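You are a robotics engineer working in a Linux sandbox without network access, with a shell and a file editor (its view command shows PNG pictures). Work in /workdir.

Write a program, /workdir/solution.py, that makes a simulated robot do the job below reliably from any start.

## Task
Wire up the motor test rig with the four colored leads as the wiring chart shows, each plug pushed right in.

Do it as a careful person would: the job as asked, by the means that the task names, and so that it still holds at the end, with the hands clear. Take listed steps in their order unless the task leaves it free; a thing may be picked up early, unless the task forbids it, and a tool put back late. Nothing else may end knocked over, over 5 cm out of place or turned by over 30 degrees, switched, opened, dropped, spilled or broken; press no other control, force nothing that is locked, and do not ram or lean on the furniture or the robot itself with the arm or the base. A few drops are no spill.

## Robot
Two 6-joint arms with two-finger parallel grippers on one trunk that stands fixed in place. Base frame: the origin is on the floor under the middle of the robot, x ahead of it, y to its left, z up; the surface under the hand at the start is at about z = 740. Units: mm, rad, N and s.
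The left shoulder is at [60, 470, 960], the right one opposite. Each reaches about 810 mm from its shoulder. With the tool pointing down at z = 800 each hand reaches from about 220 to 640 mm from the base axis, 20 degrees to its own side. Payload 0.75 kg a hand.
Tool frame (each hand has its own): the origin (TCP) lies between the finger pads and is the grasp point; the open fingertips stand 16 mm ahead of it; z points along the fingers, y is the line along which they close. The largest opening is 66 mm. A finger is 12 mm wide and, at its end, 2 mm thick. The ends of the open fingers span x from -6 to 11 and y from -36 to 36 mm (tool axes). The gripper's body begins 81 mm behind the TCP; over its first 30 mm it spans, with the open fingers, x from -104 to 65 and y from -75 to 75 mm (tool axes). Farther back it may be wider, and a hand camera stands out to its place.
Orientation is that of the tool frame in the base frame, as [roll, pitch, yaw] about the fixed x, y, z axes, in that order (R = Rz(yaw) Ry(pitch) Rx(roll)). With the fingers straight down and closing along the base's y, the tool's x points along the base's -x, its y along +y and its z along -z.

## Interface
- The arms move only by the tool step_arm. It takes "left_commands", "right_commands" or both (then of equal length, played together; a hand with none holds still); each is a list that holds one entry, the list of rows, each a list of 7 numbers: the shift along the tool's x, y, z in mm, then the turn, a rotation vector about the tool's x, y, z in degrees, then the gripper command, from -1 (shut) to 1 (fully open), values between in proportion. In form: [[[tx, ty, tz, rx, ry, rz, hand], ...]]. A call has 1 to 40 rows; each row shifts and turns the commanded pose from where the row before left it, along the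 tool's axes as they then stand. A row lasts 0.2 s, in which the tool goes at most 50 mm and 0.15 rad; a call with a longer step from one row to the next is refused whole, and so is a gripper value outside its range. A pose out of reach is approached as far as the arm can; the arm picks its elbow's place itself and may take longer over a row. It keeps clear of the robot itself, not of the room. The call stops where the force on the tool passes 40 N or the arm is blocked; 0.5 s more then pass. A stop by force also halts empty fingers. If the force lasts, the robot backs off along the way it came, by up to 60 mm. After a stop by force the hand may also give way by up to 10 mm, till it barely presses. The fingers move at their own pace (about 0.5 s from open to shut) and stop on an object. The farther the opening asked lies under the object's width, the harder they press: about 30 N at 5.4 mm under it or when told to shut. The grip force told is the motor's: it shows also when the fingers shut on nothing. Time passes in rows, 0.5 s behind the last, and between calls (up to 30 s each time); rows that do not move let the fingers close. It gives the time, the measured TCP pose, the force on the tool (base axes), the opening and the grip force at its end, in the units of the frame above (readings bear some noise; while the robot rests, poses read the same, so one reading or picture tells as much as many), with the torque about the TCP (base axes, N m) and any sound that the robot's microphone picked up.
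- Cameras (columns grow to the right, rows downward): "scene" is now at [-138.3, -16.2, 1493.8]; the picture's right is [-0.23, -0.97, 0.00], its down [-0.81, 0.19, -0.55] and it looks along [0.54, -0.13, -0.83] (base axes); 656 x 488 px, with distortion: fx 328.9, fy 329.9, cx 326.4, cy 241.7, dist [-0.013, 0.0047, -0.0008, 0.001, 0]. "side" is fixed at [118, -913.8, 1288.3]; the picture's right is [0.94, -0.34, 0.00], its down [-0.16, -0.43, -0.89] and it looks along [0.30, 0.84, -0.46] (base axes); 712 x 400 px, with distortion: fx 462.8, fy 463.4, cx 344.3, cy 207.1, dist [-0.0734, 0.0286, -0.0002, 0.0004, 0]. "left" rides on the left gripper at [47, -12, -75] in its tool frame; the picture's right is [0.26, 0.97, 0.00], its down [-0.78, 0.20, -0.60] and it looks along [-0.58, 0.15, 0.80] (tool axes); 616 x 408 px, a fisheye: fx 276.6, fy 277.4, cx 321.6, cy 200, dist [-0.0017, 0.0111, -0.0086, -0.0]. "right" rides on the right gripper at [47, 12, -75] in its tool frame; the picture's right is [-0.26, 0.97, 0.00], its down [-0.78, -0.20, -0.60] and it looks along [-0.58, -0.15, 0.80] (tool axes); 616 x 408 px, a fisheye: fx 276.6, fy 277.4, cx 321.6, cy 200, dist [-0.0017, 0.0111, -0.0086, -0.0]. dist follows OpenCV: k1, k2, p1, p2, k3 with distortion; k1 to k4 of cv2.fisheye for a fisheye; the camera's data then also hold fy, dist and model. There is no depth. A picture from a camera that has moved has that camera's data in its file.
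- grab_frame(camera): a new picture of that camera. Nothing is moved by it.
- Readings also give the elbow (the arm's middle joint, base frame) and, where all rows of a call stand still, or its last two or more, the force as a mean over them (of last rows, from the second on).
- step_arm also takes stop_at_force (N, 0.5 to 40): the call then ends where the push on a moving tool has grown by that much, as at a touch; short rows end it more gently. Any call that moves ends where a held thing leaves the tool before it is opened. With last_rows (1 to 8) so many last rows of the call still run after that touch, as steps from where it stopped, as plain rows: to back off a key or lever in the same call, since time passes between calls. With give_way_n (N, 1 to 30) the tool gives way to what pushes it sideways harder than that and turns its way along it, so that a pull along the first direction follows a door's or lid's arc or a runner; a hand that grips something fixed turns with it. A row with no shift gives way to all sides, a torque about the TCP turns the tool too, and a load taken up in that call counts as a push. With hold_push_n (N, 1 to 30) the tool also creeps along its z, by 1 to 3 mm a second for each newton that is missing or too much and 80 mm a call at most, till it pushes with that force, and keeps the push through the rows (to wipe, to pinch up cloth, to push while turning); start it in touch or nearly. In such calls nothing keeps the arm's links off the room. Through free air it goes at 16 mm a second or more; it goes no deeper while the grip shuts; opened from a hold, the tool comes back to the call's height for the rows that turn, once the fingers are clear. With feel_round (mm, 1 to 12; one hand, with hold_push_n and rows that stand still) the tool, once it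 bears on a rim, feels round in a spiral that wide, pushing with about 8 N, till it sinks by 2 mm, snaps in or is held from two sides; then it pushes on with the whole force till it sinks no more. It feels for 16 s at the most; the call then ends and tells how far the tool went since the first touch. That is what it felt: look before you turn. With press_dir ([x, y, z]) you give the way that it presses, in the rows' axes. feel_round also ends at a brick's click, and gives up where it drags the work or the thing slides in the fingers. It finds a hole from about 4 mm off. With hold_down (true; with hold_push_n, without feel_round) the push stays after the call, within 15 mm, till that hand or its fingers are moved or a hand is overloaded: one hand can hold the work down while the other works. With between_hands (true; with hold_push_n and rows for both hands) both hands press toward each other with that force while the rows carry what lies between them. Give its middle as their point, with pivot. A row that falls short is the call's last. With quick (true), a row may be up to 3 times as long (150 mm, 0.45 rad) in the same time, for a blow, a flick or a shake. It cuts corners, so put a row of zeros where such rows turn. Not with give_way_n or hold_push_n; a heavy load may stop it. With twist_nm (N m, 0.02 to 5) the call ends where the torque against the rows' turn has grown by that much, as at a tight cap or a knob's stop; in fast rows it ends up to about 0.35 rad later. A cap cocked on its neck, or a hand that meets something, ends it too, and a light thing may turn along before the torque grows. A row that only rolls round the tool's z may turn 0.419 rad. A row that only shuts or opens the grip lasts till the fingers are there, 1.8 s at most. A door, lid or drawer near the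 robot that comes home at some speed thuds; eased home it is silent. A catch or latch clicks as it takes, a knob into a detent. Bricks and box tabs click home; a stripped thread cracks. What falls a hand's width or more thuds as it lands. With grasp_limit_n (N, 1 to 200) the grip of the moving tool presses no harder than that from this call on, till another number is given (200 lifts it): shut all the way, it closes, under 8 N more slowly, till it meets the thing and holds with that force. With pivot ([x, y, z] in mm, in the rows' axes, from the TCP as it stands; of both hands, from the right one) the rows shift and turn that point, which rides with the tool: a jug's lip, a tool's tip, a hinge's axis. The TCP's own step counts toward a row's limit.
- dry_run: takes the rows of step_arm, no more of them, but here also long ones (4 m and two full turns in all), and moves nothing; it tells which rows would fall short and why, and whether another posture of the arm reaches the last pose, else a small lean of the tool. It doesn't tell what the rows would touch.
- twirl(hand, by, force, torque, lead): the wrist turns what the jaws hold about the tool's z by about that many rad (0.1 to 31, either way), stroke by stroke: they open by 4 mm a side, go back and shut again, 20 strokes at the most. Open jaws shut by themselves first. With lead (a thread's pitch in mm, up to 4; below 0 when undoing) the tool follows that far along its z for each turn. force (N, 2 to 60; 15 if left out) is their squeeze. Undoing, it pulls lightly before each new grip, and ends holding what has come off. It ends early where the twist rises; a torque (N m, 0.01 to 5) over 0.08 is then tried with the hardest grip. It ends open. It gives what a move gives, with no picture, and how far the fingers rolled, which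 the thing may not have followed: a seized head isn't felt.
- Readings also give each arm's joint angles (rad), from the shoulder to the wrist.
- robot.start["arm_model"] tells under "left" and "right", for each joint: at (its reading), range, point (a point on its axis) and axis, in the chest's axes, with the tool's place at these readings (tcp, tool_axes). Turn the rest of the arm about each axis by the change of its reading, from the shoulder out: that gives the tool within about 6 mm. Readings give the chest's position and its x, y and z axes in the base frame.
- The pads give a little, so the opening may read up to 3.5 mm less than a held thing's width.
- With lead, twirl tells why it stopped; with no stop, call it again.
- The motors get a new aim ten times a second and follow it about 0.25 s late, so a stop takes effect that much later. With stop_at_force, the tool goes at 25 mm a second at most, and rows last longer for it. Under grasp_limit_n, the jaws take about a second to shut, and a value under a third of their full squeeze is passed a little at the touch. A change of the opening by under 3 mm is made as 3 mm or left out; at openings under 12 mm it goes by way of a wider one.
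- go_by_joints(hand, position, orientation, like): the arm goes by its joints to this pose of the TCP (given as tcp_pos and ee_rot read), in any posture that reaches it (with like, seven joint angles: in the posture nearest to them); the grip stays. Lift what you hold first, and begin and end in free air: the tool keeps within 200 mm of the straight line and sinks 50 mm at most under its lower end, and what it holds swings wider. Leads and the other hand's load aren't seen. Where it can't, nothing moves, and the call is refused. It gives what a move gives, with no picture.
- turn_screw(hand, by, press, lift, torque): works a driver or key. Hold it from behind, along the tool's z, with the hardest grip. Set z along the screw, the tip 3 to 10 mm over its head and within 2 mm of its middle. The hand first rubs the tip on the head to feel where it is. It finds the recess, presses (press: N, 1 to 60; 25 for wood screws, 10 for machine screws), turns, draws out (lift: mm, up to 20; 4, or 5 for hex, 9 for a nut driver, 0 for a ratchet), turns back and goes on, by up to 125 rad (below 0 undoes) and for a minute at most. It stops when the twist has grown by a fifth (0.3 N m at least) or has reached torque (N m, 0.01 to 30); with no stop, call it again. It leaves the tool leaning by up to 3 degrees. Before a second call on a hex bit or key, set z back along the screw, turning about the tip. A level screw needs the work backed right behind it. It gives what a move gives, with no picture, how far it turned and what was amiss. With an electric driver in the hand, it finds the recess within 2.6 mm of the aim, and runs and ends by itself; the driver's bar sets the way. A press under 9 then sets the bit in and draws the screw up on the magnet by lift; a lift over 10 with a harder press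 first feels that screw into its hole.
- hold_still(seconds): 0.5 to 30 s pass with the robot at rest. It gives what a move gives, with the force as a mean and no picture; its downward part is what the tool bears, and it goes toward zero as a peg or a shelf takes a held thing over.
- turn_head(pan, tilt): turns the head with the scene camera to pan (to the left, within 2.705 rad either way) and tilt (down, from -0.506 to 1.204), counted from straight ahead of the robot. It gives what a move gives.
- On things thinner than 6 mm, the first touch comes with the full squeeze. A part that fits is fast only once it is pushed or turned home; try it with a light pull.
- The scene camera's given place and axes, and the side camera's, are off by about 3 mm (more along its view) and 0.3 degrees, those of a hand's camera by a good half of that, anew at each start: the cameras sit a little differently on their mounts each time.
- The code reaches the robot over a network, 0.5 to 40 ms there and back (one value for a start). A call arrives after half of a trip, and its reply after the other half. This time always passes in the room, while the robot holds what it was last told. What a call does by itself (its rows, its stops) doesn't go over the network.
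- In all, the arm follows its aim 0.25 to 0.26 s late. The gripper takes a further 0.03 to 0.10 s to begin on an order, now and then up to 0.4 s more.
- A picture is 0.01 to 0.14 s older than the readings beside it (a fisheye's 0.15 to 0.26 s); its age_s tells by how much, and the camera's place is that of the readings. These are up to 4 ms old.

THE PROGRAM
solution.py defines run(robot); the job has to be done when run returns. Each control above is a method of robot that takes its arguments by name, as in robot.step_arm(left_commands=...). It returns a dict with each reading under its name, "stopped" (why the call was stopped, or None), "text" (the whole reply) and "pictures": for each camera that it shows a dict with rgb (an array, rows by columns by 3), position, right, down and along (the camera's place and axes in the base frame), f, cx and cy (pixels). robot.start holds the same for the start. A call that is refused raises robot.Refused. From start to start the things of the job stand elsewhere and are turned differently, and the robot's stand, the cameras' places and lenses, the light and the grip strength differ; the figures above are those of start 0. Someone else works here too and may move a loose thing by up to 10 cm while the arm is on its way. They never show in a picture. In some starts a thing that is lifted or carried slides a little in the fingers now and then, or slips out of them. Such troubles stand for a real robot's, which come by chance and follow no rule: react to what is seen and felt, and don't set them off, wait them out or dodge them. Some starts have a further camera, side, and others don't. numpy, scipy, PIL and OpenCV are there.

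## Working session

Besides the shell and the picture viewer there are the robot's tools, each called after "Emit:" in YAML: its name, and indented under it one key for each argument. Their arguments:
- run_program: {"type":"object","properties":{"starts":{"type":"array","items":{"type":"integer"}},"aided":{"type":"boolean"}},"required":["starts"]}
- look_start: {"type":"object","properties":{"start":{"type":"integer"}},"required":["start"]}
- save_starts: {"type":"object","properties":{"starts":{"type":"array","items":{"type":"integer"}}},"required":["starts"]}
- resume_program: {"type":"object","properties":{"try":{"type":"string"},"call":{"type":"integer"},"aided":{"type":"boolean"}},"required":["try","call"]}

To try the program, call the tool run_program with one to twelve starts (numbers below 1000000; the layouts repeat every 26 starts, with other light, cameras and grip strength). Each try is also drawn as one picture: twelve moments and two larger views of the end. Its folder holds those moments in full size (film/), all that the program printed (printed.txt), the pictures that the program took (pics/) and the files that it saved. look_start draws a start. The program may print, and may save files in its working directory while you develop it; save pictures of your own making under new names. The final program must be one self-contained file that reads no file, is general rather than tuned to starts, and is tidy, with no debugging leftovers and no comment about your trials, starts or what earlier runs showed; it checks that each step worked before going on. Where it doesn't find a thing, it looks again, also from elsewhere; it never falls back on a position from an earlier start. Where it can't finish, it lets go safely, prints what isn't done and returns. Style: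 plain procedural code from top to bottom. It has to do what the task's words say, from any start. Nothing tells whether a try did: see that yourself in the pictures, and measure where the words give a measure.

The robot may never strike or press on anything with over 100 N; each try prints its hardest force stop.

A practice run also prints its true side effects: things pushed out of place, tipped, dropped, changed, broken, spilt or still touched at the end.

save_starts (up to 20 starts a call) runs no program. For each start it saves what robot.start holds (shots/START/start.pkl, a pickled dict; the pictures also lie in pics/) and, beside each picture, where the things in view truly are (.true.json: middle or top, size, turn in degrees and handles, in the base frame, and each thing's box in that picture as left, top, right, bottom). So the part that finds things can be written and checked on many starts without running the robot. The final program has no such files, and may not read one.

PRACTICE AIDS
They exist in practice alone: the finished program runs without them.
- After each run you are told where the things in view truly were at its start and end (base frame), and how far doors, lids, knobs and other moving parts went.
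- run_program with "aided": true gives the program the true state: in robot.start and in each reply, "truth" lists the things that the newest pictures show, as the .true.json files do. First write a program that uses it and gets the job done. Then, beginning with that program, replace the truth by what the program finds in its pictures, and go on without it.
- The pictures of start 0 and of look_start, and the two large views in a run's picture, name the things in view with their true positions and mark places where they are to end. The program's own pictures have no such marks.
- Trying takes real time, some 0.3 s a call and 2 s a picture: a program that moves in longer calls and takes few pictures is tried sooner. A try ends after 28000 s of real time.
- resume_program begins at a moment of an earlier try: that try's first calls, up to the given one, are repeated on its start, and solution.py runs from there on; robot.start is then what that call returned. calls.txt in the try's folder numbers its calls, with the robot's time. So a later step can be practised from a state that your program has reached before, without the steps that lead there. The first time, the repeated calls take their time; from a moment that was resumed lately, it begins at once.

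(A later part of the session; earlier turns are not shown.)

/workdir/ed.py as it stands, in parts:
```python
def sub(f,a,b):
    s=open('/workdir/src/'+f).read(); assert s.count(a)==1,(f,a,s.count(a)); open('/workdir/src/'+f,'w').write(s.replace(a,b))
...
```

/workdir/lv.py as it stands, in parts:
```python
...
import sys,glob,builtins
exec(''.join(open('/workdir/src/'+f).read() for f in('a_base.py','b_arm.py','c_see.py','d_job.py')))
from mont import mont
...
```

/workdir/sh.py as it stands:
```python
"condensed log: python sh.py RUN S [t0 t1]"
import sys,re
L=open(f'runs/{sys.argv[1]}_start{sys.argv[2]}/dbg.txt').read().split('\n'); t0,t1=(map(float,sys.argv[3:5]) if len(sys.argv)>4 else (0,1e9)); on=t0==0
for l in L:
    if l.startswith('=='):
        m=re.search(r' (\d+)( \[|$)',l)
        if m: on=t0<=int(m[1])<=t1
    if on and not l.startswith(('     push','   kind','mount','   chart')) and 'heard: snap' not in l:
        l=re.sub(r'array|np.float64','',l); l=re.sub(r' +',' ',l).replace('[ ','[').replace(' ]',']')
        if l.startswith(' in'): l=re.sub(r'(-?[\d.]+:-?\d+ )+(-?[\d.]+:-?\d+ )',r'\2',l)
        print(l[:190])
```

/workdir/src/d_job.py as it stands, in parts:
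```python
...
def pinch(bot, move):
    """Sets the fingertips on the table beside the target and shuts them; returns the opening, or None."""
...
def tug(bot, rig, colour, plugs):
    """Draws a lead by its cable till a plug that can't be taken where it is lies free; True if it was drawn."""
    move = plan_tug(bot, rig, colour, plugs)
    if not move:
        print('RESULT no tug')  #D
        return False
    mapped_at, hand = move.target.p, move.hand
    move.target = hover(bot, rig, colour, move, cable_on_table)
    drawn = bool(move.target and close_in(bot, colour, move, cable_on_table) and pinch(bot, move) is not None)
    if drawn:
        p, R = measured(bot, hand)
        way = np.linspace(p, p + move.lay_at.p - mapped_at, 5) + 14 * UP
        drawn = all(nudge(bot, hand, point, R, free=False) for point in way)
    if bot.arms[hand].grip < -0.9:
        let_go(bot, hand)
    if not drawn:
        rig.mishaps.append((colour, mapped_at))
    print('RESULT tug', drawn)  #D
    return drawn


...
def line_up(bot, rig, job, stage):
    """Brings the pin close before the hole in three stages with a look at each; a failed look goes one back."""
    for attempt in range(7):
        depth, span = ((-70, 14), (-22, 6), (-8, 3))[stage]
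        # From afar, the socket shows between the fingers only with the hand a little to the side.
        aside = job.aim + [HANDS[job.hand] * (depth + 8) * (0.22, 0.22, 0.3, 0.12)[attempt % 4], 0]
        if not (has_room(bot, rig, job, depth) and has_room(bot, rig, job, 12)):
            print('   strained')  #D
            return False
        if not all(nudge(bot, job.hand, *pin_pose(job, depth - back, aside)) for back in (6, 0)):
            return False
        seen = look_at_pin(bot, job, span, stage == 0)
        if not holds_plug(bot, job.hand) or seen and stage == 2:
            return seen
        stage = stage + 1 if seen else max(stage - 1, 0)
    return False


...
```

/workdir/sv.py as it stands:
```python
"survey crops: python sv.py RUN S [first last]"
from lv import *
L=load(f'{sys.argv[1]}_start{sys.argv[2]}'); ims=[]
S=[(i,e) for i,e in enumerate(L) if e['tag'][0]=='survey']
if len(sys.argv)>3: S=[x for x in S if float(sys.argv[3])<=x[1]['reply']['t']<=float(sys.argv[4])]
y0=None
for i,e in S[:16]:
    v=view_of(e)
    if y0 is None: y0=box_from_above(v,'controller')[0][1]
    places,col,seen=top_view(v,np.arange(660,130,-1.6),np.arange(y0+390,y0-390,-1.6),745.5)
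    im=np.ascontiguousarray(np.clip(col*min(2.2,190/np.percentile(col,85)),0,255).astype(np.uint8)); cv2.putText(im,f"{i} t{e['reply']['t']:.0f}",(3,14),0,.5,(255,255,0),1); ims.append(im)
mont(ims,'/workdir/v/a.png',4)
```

```bash
cd /workdir; python - <<'E'
from ed import *
sub('d_job.py',"(0.22, 0.22, 0.3, 0.12)","(0.22, 0.22, 0.36, 0.08)")
sub('d_job.py',"and pinch(bot, move) is not None)","and (pinch(bot, move) or 0) > 0.8)")
E
python sh.py 038 42 380 900 | grep -v -E 'socket moved|^ (box|check|hold|in \[|down)' | cut -c1-190; python sv.py 038 42 380 900
```

```text
== black 425 [(([432., -162.]), -170, 0.64), (([222., -170.]), -90, 0.63)]
 plan left [222. -170. 745.5] -90 tilt 0.45 False ('supply', '-') 0 1.8
 table black []
RESULT no approach
== black 437 [(([432., -162.]), -170, 0.63), (([222., -94.]), 90, 0.61)]
 plan right [222. -94. 745.5] 90 tilt 0.25 False ('supply', '-') (([338. , 24. , 745.5]), 0) 4.8
 table black ['[228.2 -84.5 745.3] -93 m1.46 s0.46']
 plan left [228.2 -84.5 745.5] -93 tilt 0.45 False ('supply', '-') 0 0.5
 table black []
RESULT no approach
== black 457 [(([432., -162.]), -170, 0.63), (([222., -144.]), -90, 0.6)]
 plan left [222. -144. 745.5] -90 tilt 0.45 False ('supply', '-') 0 0.7
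 table black []
RESULT no approach
== yellow 468 [(([428., 222.]), 20, 1.09), (([392., 304.]), 20, 1.06)]
 plan left [428. 222. 745.5] 20 tilt 0.25 False ('motor', 'M2') (([290. , -48. , 745.5]), 0) 4.7
 table yellow ['[412.4 218.5 752.8] 29 m2.39 s0.95']
 table yellow ['[413.8 221.7 750.6] 31 m2.81 s0.84']
 table yellow ['[417.8 225.3 747.3] 31 m3.02 s0.87']
 grip 9.9 27.4 [0. -0. -0.8] [1.5 -1.3 1.]
RESULT relay
== yellow 515 [(([298., -56.]), -10, 1.14), (([328., 152.]), 30, 1.13)]
 plan right [298. -56. 745.5] -10 tilt 0.45 False ('motor', 'M2') 0 0.5
 table yellow ['[292.1 -47.3 752.4] -6 m2.94 s1.00']
 table yellow ['[293.4 -47.9 750.6] -6 m3.14 s1.00']
 table yellow ['[295.3 -48.4 748.] -6 m3.14 s1.00']
 grip 9.9 27.3 [0.2 0.4 1.9] [1.8 6.4 -0.6]
 draw 220 335.94123467612417 0.4
RESULT in M2
== yellow 600 [(([288., -36.]), 130, 1.12)]
 plan right [288. -36. 745.5] 130 tilt 0.45 False ('controller', 'OUT A') 0 2.9
 table yellow ['[290.9 -31.5 743.] 129 m3.04 s1.00']
 table yellow ['[289.6 -30.8 743.7] 129 m3.16 s1.00']
 table yellow ['[289.2 -31.2 744.5] 129 m3.10 s0.95']
 grip 9.9 27.3 [0.1 1.1 -0.2] [-3.6 -5.5 2.9]
RESULT in OUT A
== black 708 [(([430., -164.]), 20, 0.74), (([366., -90.]), 20, 0.61)]
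 plan right [366. -90. 745.5] 20 tilt 0.25 False ('supply', '-') (([362. , 0. , 745.5]), -30) 4.9
 table black ['[366. -89.6 747.2] 15 m2.02 s0.60']
 table black []
RESULT not taken
== black 721 [(([430., -164.]), 20, 0.73), (([366., -90.]), 20, 0.6)]
 plan right [366. -90. 745.5] 20 tilt 0.25 False ('supply', '-') (([362. , 0. , 745.5]), -30) 4.9
 table black ['[366.7 -89.3 746.1] 15 m1.94 s0.53']
 table black ['[372.4 -84.2 745.1] 20 m1.96 s0.43', '[371.2 -85.3 746.4] -164 m1.53 s0.49']
 table black ['[374.6 -84.4 745.9] 20 m2.06 s0.40']
 in the way 46
RESULT not taken
== black 737 [(([430., -164.]), 20, 0.73), (([366., -90.]), 20, 0.61)]
 plan right [356. -188. 745.5] -170 tilt 0.12 False None (([270. , -260. , 745.5]), -170) -4.2
 cable black ['[355. -188. 745.5] -160 s0.89', '[326. -198. 745.5] -160 s0.67']
 cable black ['[355. -187. 745.5] -160 s0.87', '[326. -197. 745.5] -160 s0.43']
 cable black ['[355. -187. 745.5] -160 s0.88', '[326. -197. 745.5] -160 s0.42']
 grip 2.7 26.9 [-0.5 0.3 -0.3] [0.2 -0.1 2.4]
RESULT tug True
== black 780 [(([352., -232.]), 0, 1.13), (([224., -156.]), 80, 0.69)]
 plan right [224. -156. 745.5] 80 tilt 0.12 False ('supply', '-') (([290. , 24. , 745.5]), -30) 4.4
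 table black ['[229.2 -159.5 745.8] -111 m1.68 s0.55']
 plan left [229.2 -159.5 745.5] -111 tilt 0.55 False ('supply', '-') 0 2.4
 table black []
RESULT no approach
== black 800 [(([352., -232.]), 0, 1.14), (([224., -198.]), -80, 0.65)]
 plan left [224. -198. 745.5] -80 tilt 0.62 False ('supply', '-') 0 3.1
 table black ['[227. -234.2 746.9] 107 m1.84 s0.45', '[225.7 -229.2 748.3] -75 m1.86 s0.53']
 plan right [225.7 -229.2 745.5] -75 tilt 0.25 False ('supply', '-') (([314. , 24. , 745.5]), 0) 4.2
 table black []
RESULT no approach
== black 820 [(([352., -232.]), 0, 1.14), (([366., -90.]), 20, 0.6)]
 plan right [366. -90. 745.5] 20 tilt 0.25 False ('supply', '-') (([362. , 0. , 745.5]), -30) 4.9
 table black ['[370.7 -87.8 743.8] 16 m1.97 s0.47', '[370.9 -88.4 745.2] -159 m1.83 s0.54']
 table black []
RESULT not taken
Not done: supply -, controller IN-
```

View /workdir/v/a.png

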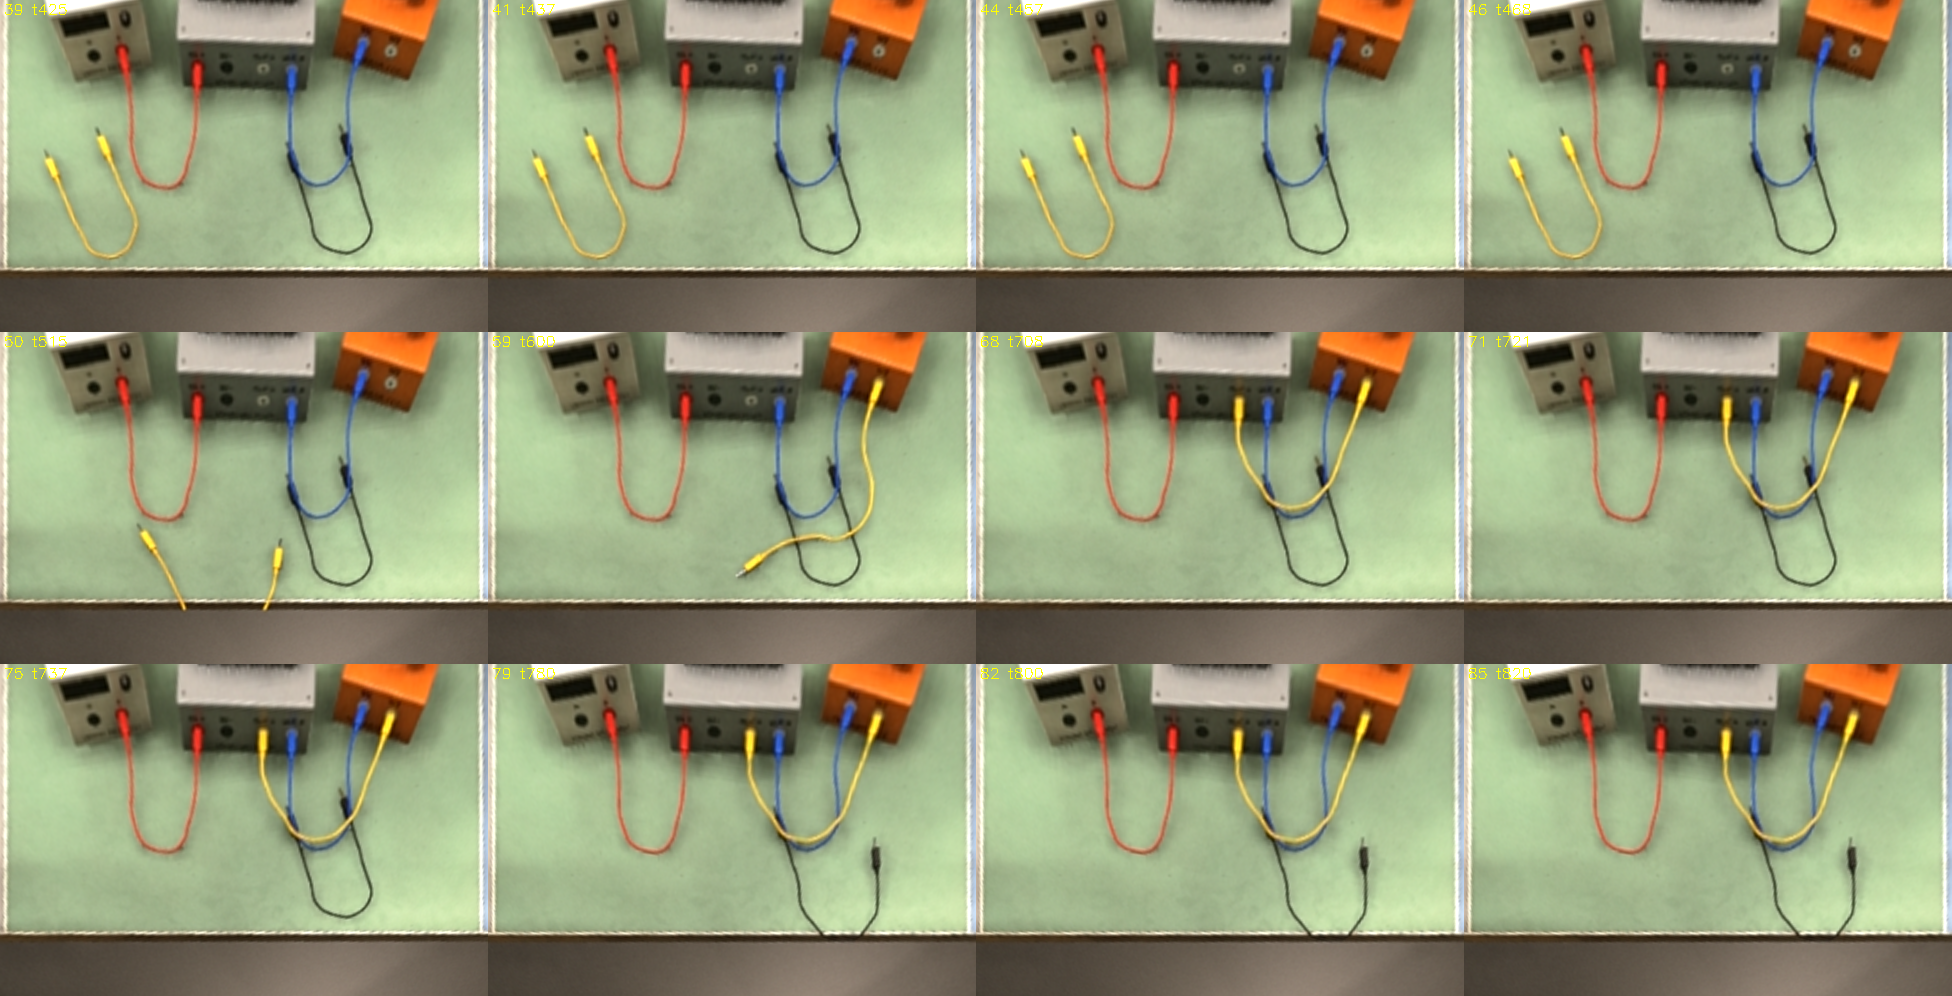

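```bash
cd /workdir; python sh.py 038 43 380 1000 | grep -v -E 'socket moved|^ (box|check|hold|in \[|down)' | cut -c1-190; python sv.py 038 43 380 1000
```

```text
== black 412 [(([420., -124.]), 10, 1.21), (([386., -222.]), 0, 0.7)]
 plan right [386. -222. 745.5] 0 tilt 0.25 False ('supply', '-') (([290. , 72. , 745.5]), 30) 4.4
 table black ['[390.8 -221.1 748.1] 3 m2.20 s0.49', '[422.2 -126.3 746.] 13 m2.34 s1.00']
RESULT no approach
== black 421 [(([420., -124.]), 10, 1.21), (([376., -218.]), 10, 0.67)]
 plan right [376. -218. 745.5] 10 tilt 0.25 False ('supply', '-') (([266. , 72. , 745.5]), 30) 4.2
 table black ['[397.3 -220. 745.3] -1 m2.20 s0.51', '[425.1 -123.2 740.] 13 m2.41 s1.00']
RESULT no approach
== black 430 [(([420., -124.]), 10, 1.22), (([386., -222.]), 0, 0.68)]
 plan right [332. -224. 745.5] -180 tilt 0.25 False None (([250. , -300. , 745.5]), -180) -5.3
 cable black ['[334. -236. 745.5] -180 s0.75', '[380. -232. 745.5] -170 s0.64']
 cable black ['[334. -234. 745.5] -180 s0.79', '[304. -233. 745.5] -180 s0.37']
 cable black ['[334. -233. 745.5] -180 s0.82', '[304. -232. 745.5] -180 s0.39']
 grip 2.0 33.0 [-0.2 0.1 -0.9] [-3.7 -2.8 2.1]
RESULT tug True
== black 470 [(([382., -144.]), 20, 1.23), (([332., -298.]), -10, 1.15)]
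 plan right [332. -298. 745.5] -10 tilt 0.12 False ('supply', '-') (([266. , 48. , 745.5]), 0) 4.5
 table black ['[336.1 -303.9 747.9] -5 m2.41 s1.00']
 table black ['[333.1 -301.3 747.1] -4 m2.82 s1.00']
 table black ['[333. -299.9 745.] -4 m3.00 s0.91']
 grip 9.9 33.2 [-0.7 0.4 -0.4] [-0.3 1.4 5.8]
RESULT relay
== black 511 [(([372., -132.]), -10, 1.2), (([258., 64.]), 70, 1.0)]
 plan left [258. 64. 745.5] 70 tilt 0.45 False ('supply', '-') 0 0.6
 table black ['[249.8 56.4 750.5] 74 m2.12 s0.67']
 table black ['[252.1 52.6 751.2] 72 m2.41 s0.69']
 table black ['[252.9 50.3 751.8] 72 m2.56 s0.67']
 grip 0.0 25.9 [0.2 0.6 -0.3] [-0.6 2.8 3.2]
RESULT not taken
== black 544 [(([372., -132.]), -10, 1.21), (([258., 64.]), 70, 1.01)]
 plan left [258. 64. 745.5] 70 tilt 0.45 False ('supply', '-') 0 0.6
 table black ['[250.1 58.7 749.3] 74 m2.15 s0.68']
 table black ['[256.3 66.1 750.8] 73 m2.72 s0.98']
 table black ['[258.6 67.5 750.1] 74 m2.70 s0.84']
 grip 0.0 26.3 [-0.4 0.2 -0.2] [-2.7 7. 3.]
RESULT not taken
== black 575 [(([372., -132.]), -10, 1.2), (([258., 64.]), 70, 1.01)]
 plan right [236. -122. 745.5] -10 tilt 0.25 False None (([310. , -40. , 745.5]), -10) -5.3
 cable black ['[234. -118. 745.5] -20 s0.86', '[269. -120. 745.5] 10 s0.74']
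 cable black ['[232. -118. 745.5] -20 s0.84', '[263. -121. 745.5] 0 s0.18']
 cable black ['[232. -118. 745.5] -20 s0.85', '[264. -120. 745.5] 10 s0.25']
 grip 0.0 25.6 [-3.9 -0.4 9.8] [-0.5 -1.5 1.5]
RESULT tug True
== black 616 [(([372., -132.]), -10, 1.21), (([258., 64.]), 70, 1.02)]
 plan left [258. 64. 745.5] 70 tilt 0.45 False ('supply', '-') 0 0.6
 table black ['[249.4 56.6 749.] 74 m2.11 s0.64']
 table black ['[253. 55.3 750.3] 72 m2.33 s0.62']
 table black ['[253.1 51.9 751.3] 71 m2.43 s0.60']
 grip 0.0 25.8 [-0.6 0.2 0.1] [0.2 2.6 1.9]
RESULT not taken
== yellow 645 [(([360., 270.]), 20, 1.18), (([394., 188.]), 20, 1.17)]
 plan left [394. 188. 745.5] 20 tilt 0.25 False ('motor', 'M2') (([290. , -72. , 745.5]), -60) 4.7
 table yellow ['[386.5 190.7 744.9] 24 m2.98 s1.00', '[351.7 275.5 742.2] 22 m2.47 s0.96']
 table yellow ['[392.6 192.9 744.1] 24 m3.05 s1.00']
 table yellow ['[395.3 193.1 743.7] 24 m3.04 s0.95']
 grip 9.9 33.2 [1.8 -2.3 5.5] [-0.5 0.6 -0.4]
RESULT relay
== yellow 688 [(([286., -78.]), -60, 1.19), (([348., 194.]), 40, 1.17)]
 plan right [286. -78. 745.5] -60 tilt 0.45 False ('motor', 'M2') 0 0.8
 table yellow ['[295. -74.6 751.4] -61 m3.00 s1.00']
 table yellow ['[292.8 -76.2 747.7] -61 m3.11 s0.93']
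 table yellow ['[291.1 -75.5 747.6] -60 m2.96 s0.76']
 grip 9.9 32.7 [0.3 0.4 -0.6] [-2.2 -5.7 1.6]
 draw 220 323.4900970060326 0.4
RESULT in M2
== yellow 783 [(([274., -88.]), 90, 1.16)]
 plan right [274. -88. 745.5] 90 tilt 0.45 False ('controller', 'OUT A') 0 4.0
 table yellow ['[274.8 -87.7 736.8] 98 m3.02 s0.98']
 table yellow ['[271.3 -85.9 737.9] 99 m3.09 s0.96']
 table yellow ['[270.6 -86.2 739.6] 99 m3.07 s0.93']
 grip 9.9 33.0 [-0.1 -0.2 -0.1] [-1.5 -2.8 2.7]
RESULT in OUT A
== black 893 [(([258., 64.]), 70, 0.91), (([344., -126.]), -10, 0.69)]
 plan right [344. -126. 745.5] -10 tilt 0.45 False ('controller', 'IN-') 0 3.7
 table black ['[362.9 -121.5 744.1] -174 m1.84 s0.52', '[360.1 -129.6 749.7] -126 m1.33 s0.46', '[366.7 -131.8 740.4] 45 m1.51 s0.54']
 plan right [362.9 -121.5 745.5] -174 tilt 0.35 False ('controller', 'IN-') 0.15 4.6
 table black ['[380.3 -139.5 743.6] -11 m2.41 s0.91']
 plan right [380.3 -139.5 745.5] -11 tilt 0.45 False ('controller', 'IN-') 0 3.7
 table black ['[368.2 -130.1 740.1] 52 m2.01 s0.53', '[376.9 -127. 751.7] -10 m2.40 s0.85']
 table black ['[373.3 -126.3 750.5] -9 m2.52 s0.80']
 table black ['[372.3 -126.4 749.2] -9 m2.45 s0.73', '[369.1 -115.4 750.1] 41 m1.74 s0.42']
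 in the way 88
RESULT not taken
== black 925 [(([258., 64.]), 70, 0.9), (([344., -126.]), -10, 0.71)]
 plan left [258. 64. 745.5] 70 tilt 0.45 False ('supply', '-') 0 0.6
 table black ['[248.5 53.8 751.2] 73 m1.96 s0.53']
 table black ['[252.8 52.2 751.6] 77 m2.23 s0.56']
 table black ['[255.6 54.7 751.6] 77 m2.41 s0.56']
 grip 0.0 25.9 [-0.2 0.2 0.7] [-2.6 8.9 1.9]
RESULT not taken
== black 955 [(([258., 64.]), 70, 0.9), (([344., -126.]), -10, 0.7)]
 plan right [344. -126. 745.5] -10 tilt 0.45 False ('controller', 'IN-') 0 3.7
 table black ['[381.9 -127.3 731.6] 46 m2.33 s0.85', '[357.1 -123.2 746.1] -6 m1.87 s0.40']
 plan right [381.9 -127.3 745.5] 46 tilt 0.35 False ('controller', 'IN-') 0.15 5.4
 table black ['[379.4 -130.8 738.9] -11 m2.39 s0.73', '[351.4 -141.8 744.1] 71 m1.55 s0.55']
 plan right [379.4 -130.8 745.5] -11 tilt 0.45 False ('controller', 'IN-') 0 3.7
 table black ['[367.9 -130.3 741.8] 57 m1.97 s0.49', '[376.9 -127. 751.5] -10 m2.36 s0.84']
 table black ['[372.6 -126.2 751.2] -9 m2.53 s0.78']
 table black ['[371.6 -126.1 749.9] -9 m2.50 s0.76']
 in the way 85
RESULT not taken
Not done: supply -, controller IN-
```

View /workdir/v/a.png

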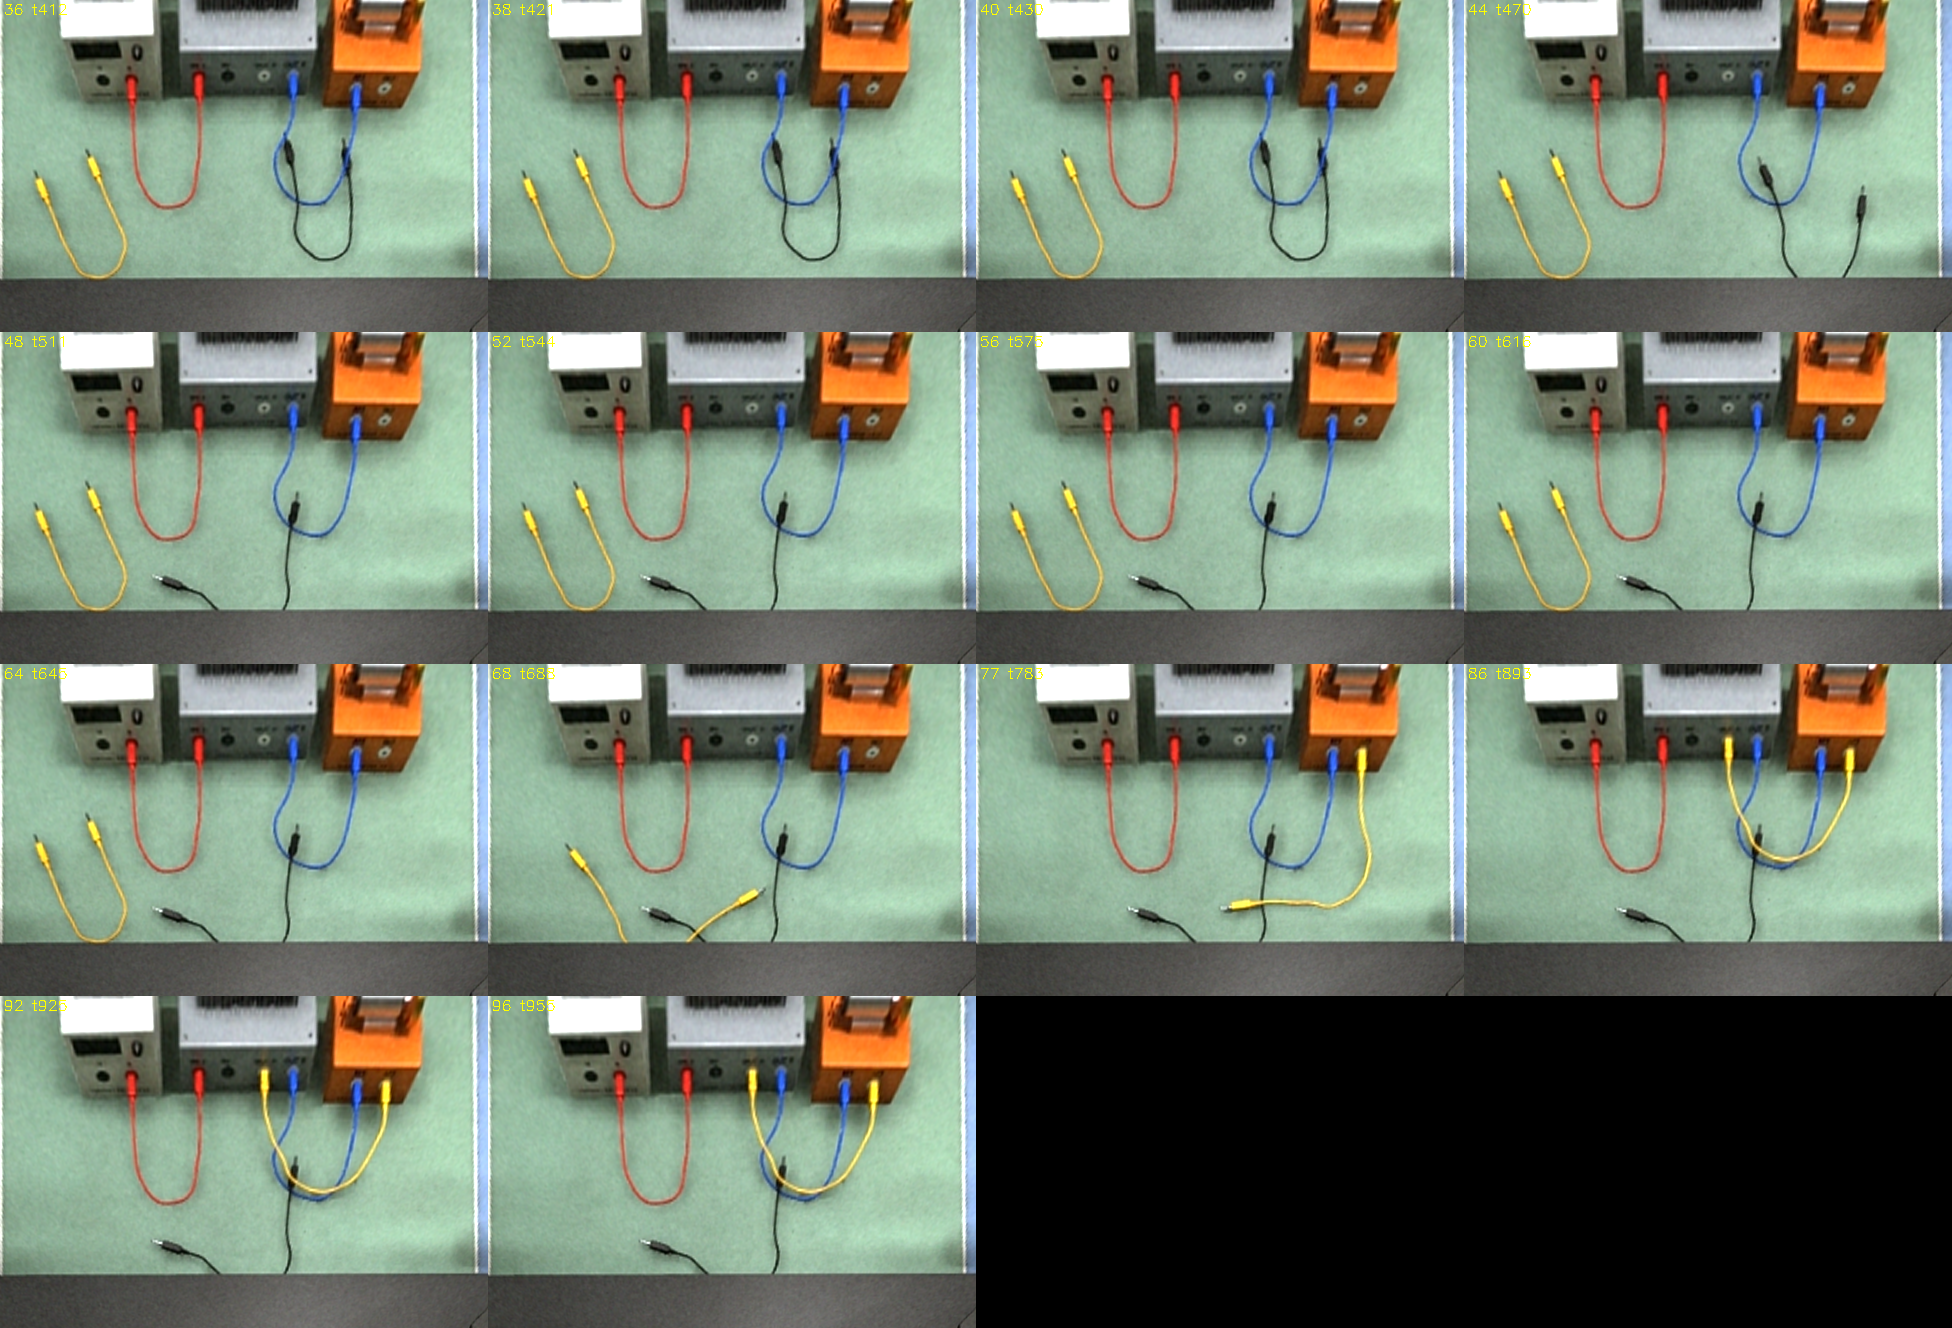

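```bash
cd /workdir && wc -l src/*.py && cat build.py && cat ed.py
```

```text
  172 src/a_base.py
  236 src/b_arm.py
  461 src/c_see.py
  929 src/d_job.py
 1798 total
import sys,re
src=''.join(open('/workdir/src/'+f).read() for f in('a_base.py','b_arm.py','c_see.py','d_job.py'))
if len(sys.argv)>1 and sys.argv[1]=='final':
    src='\n'.join(l for l in src.split('\n') if not l.rstrip().endswith('#D'))
else:
    src=src.replace("import pickle  #D","import pickle, builtins\n_f=[]\ndef print(*a):\n    if not _f: _f.append(open('dbg.txt','w'))\n    builtins.print(*a,file=_f[0],flush=True)\n    if str(a[0]).startswith(('Not','All','The')): builtins.print(*a)")
    if len(sys.argv)>1: src+='\n'+open(sys.argv[1]).read()
    src+='''
_run=run
def run(robot):
    try: _run(robot)
    finally: pickle.dump((robot.start['arm_model'], LOG), open('log.pkl', 'wb')); pickle.dump(NUDGES, open('nudges.pkl', 'wb'))
'''
open('/workdir/solution.py','w').write(src)
def sub(f,a,b):
    s=open('/workdir/src/'+f).read(); assert s.count(a)==1,(f,a,s.count(a)); open('/workdir/src/'+f,'w').write(s.replace(a,b))
def cut(f,a,b,new):
    s=open('/workdir/src/'+f).read(); i=s.index(a); j=s.index(b,i); open('/workdir/src/'+f,'w').write(s[:i]+new+s[j:])
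```

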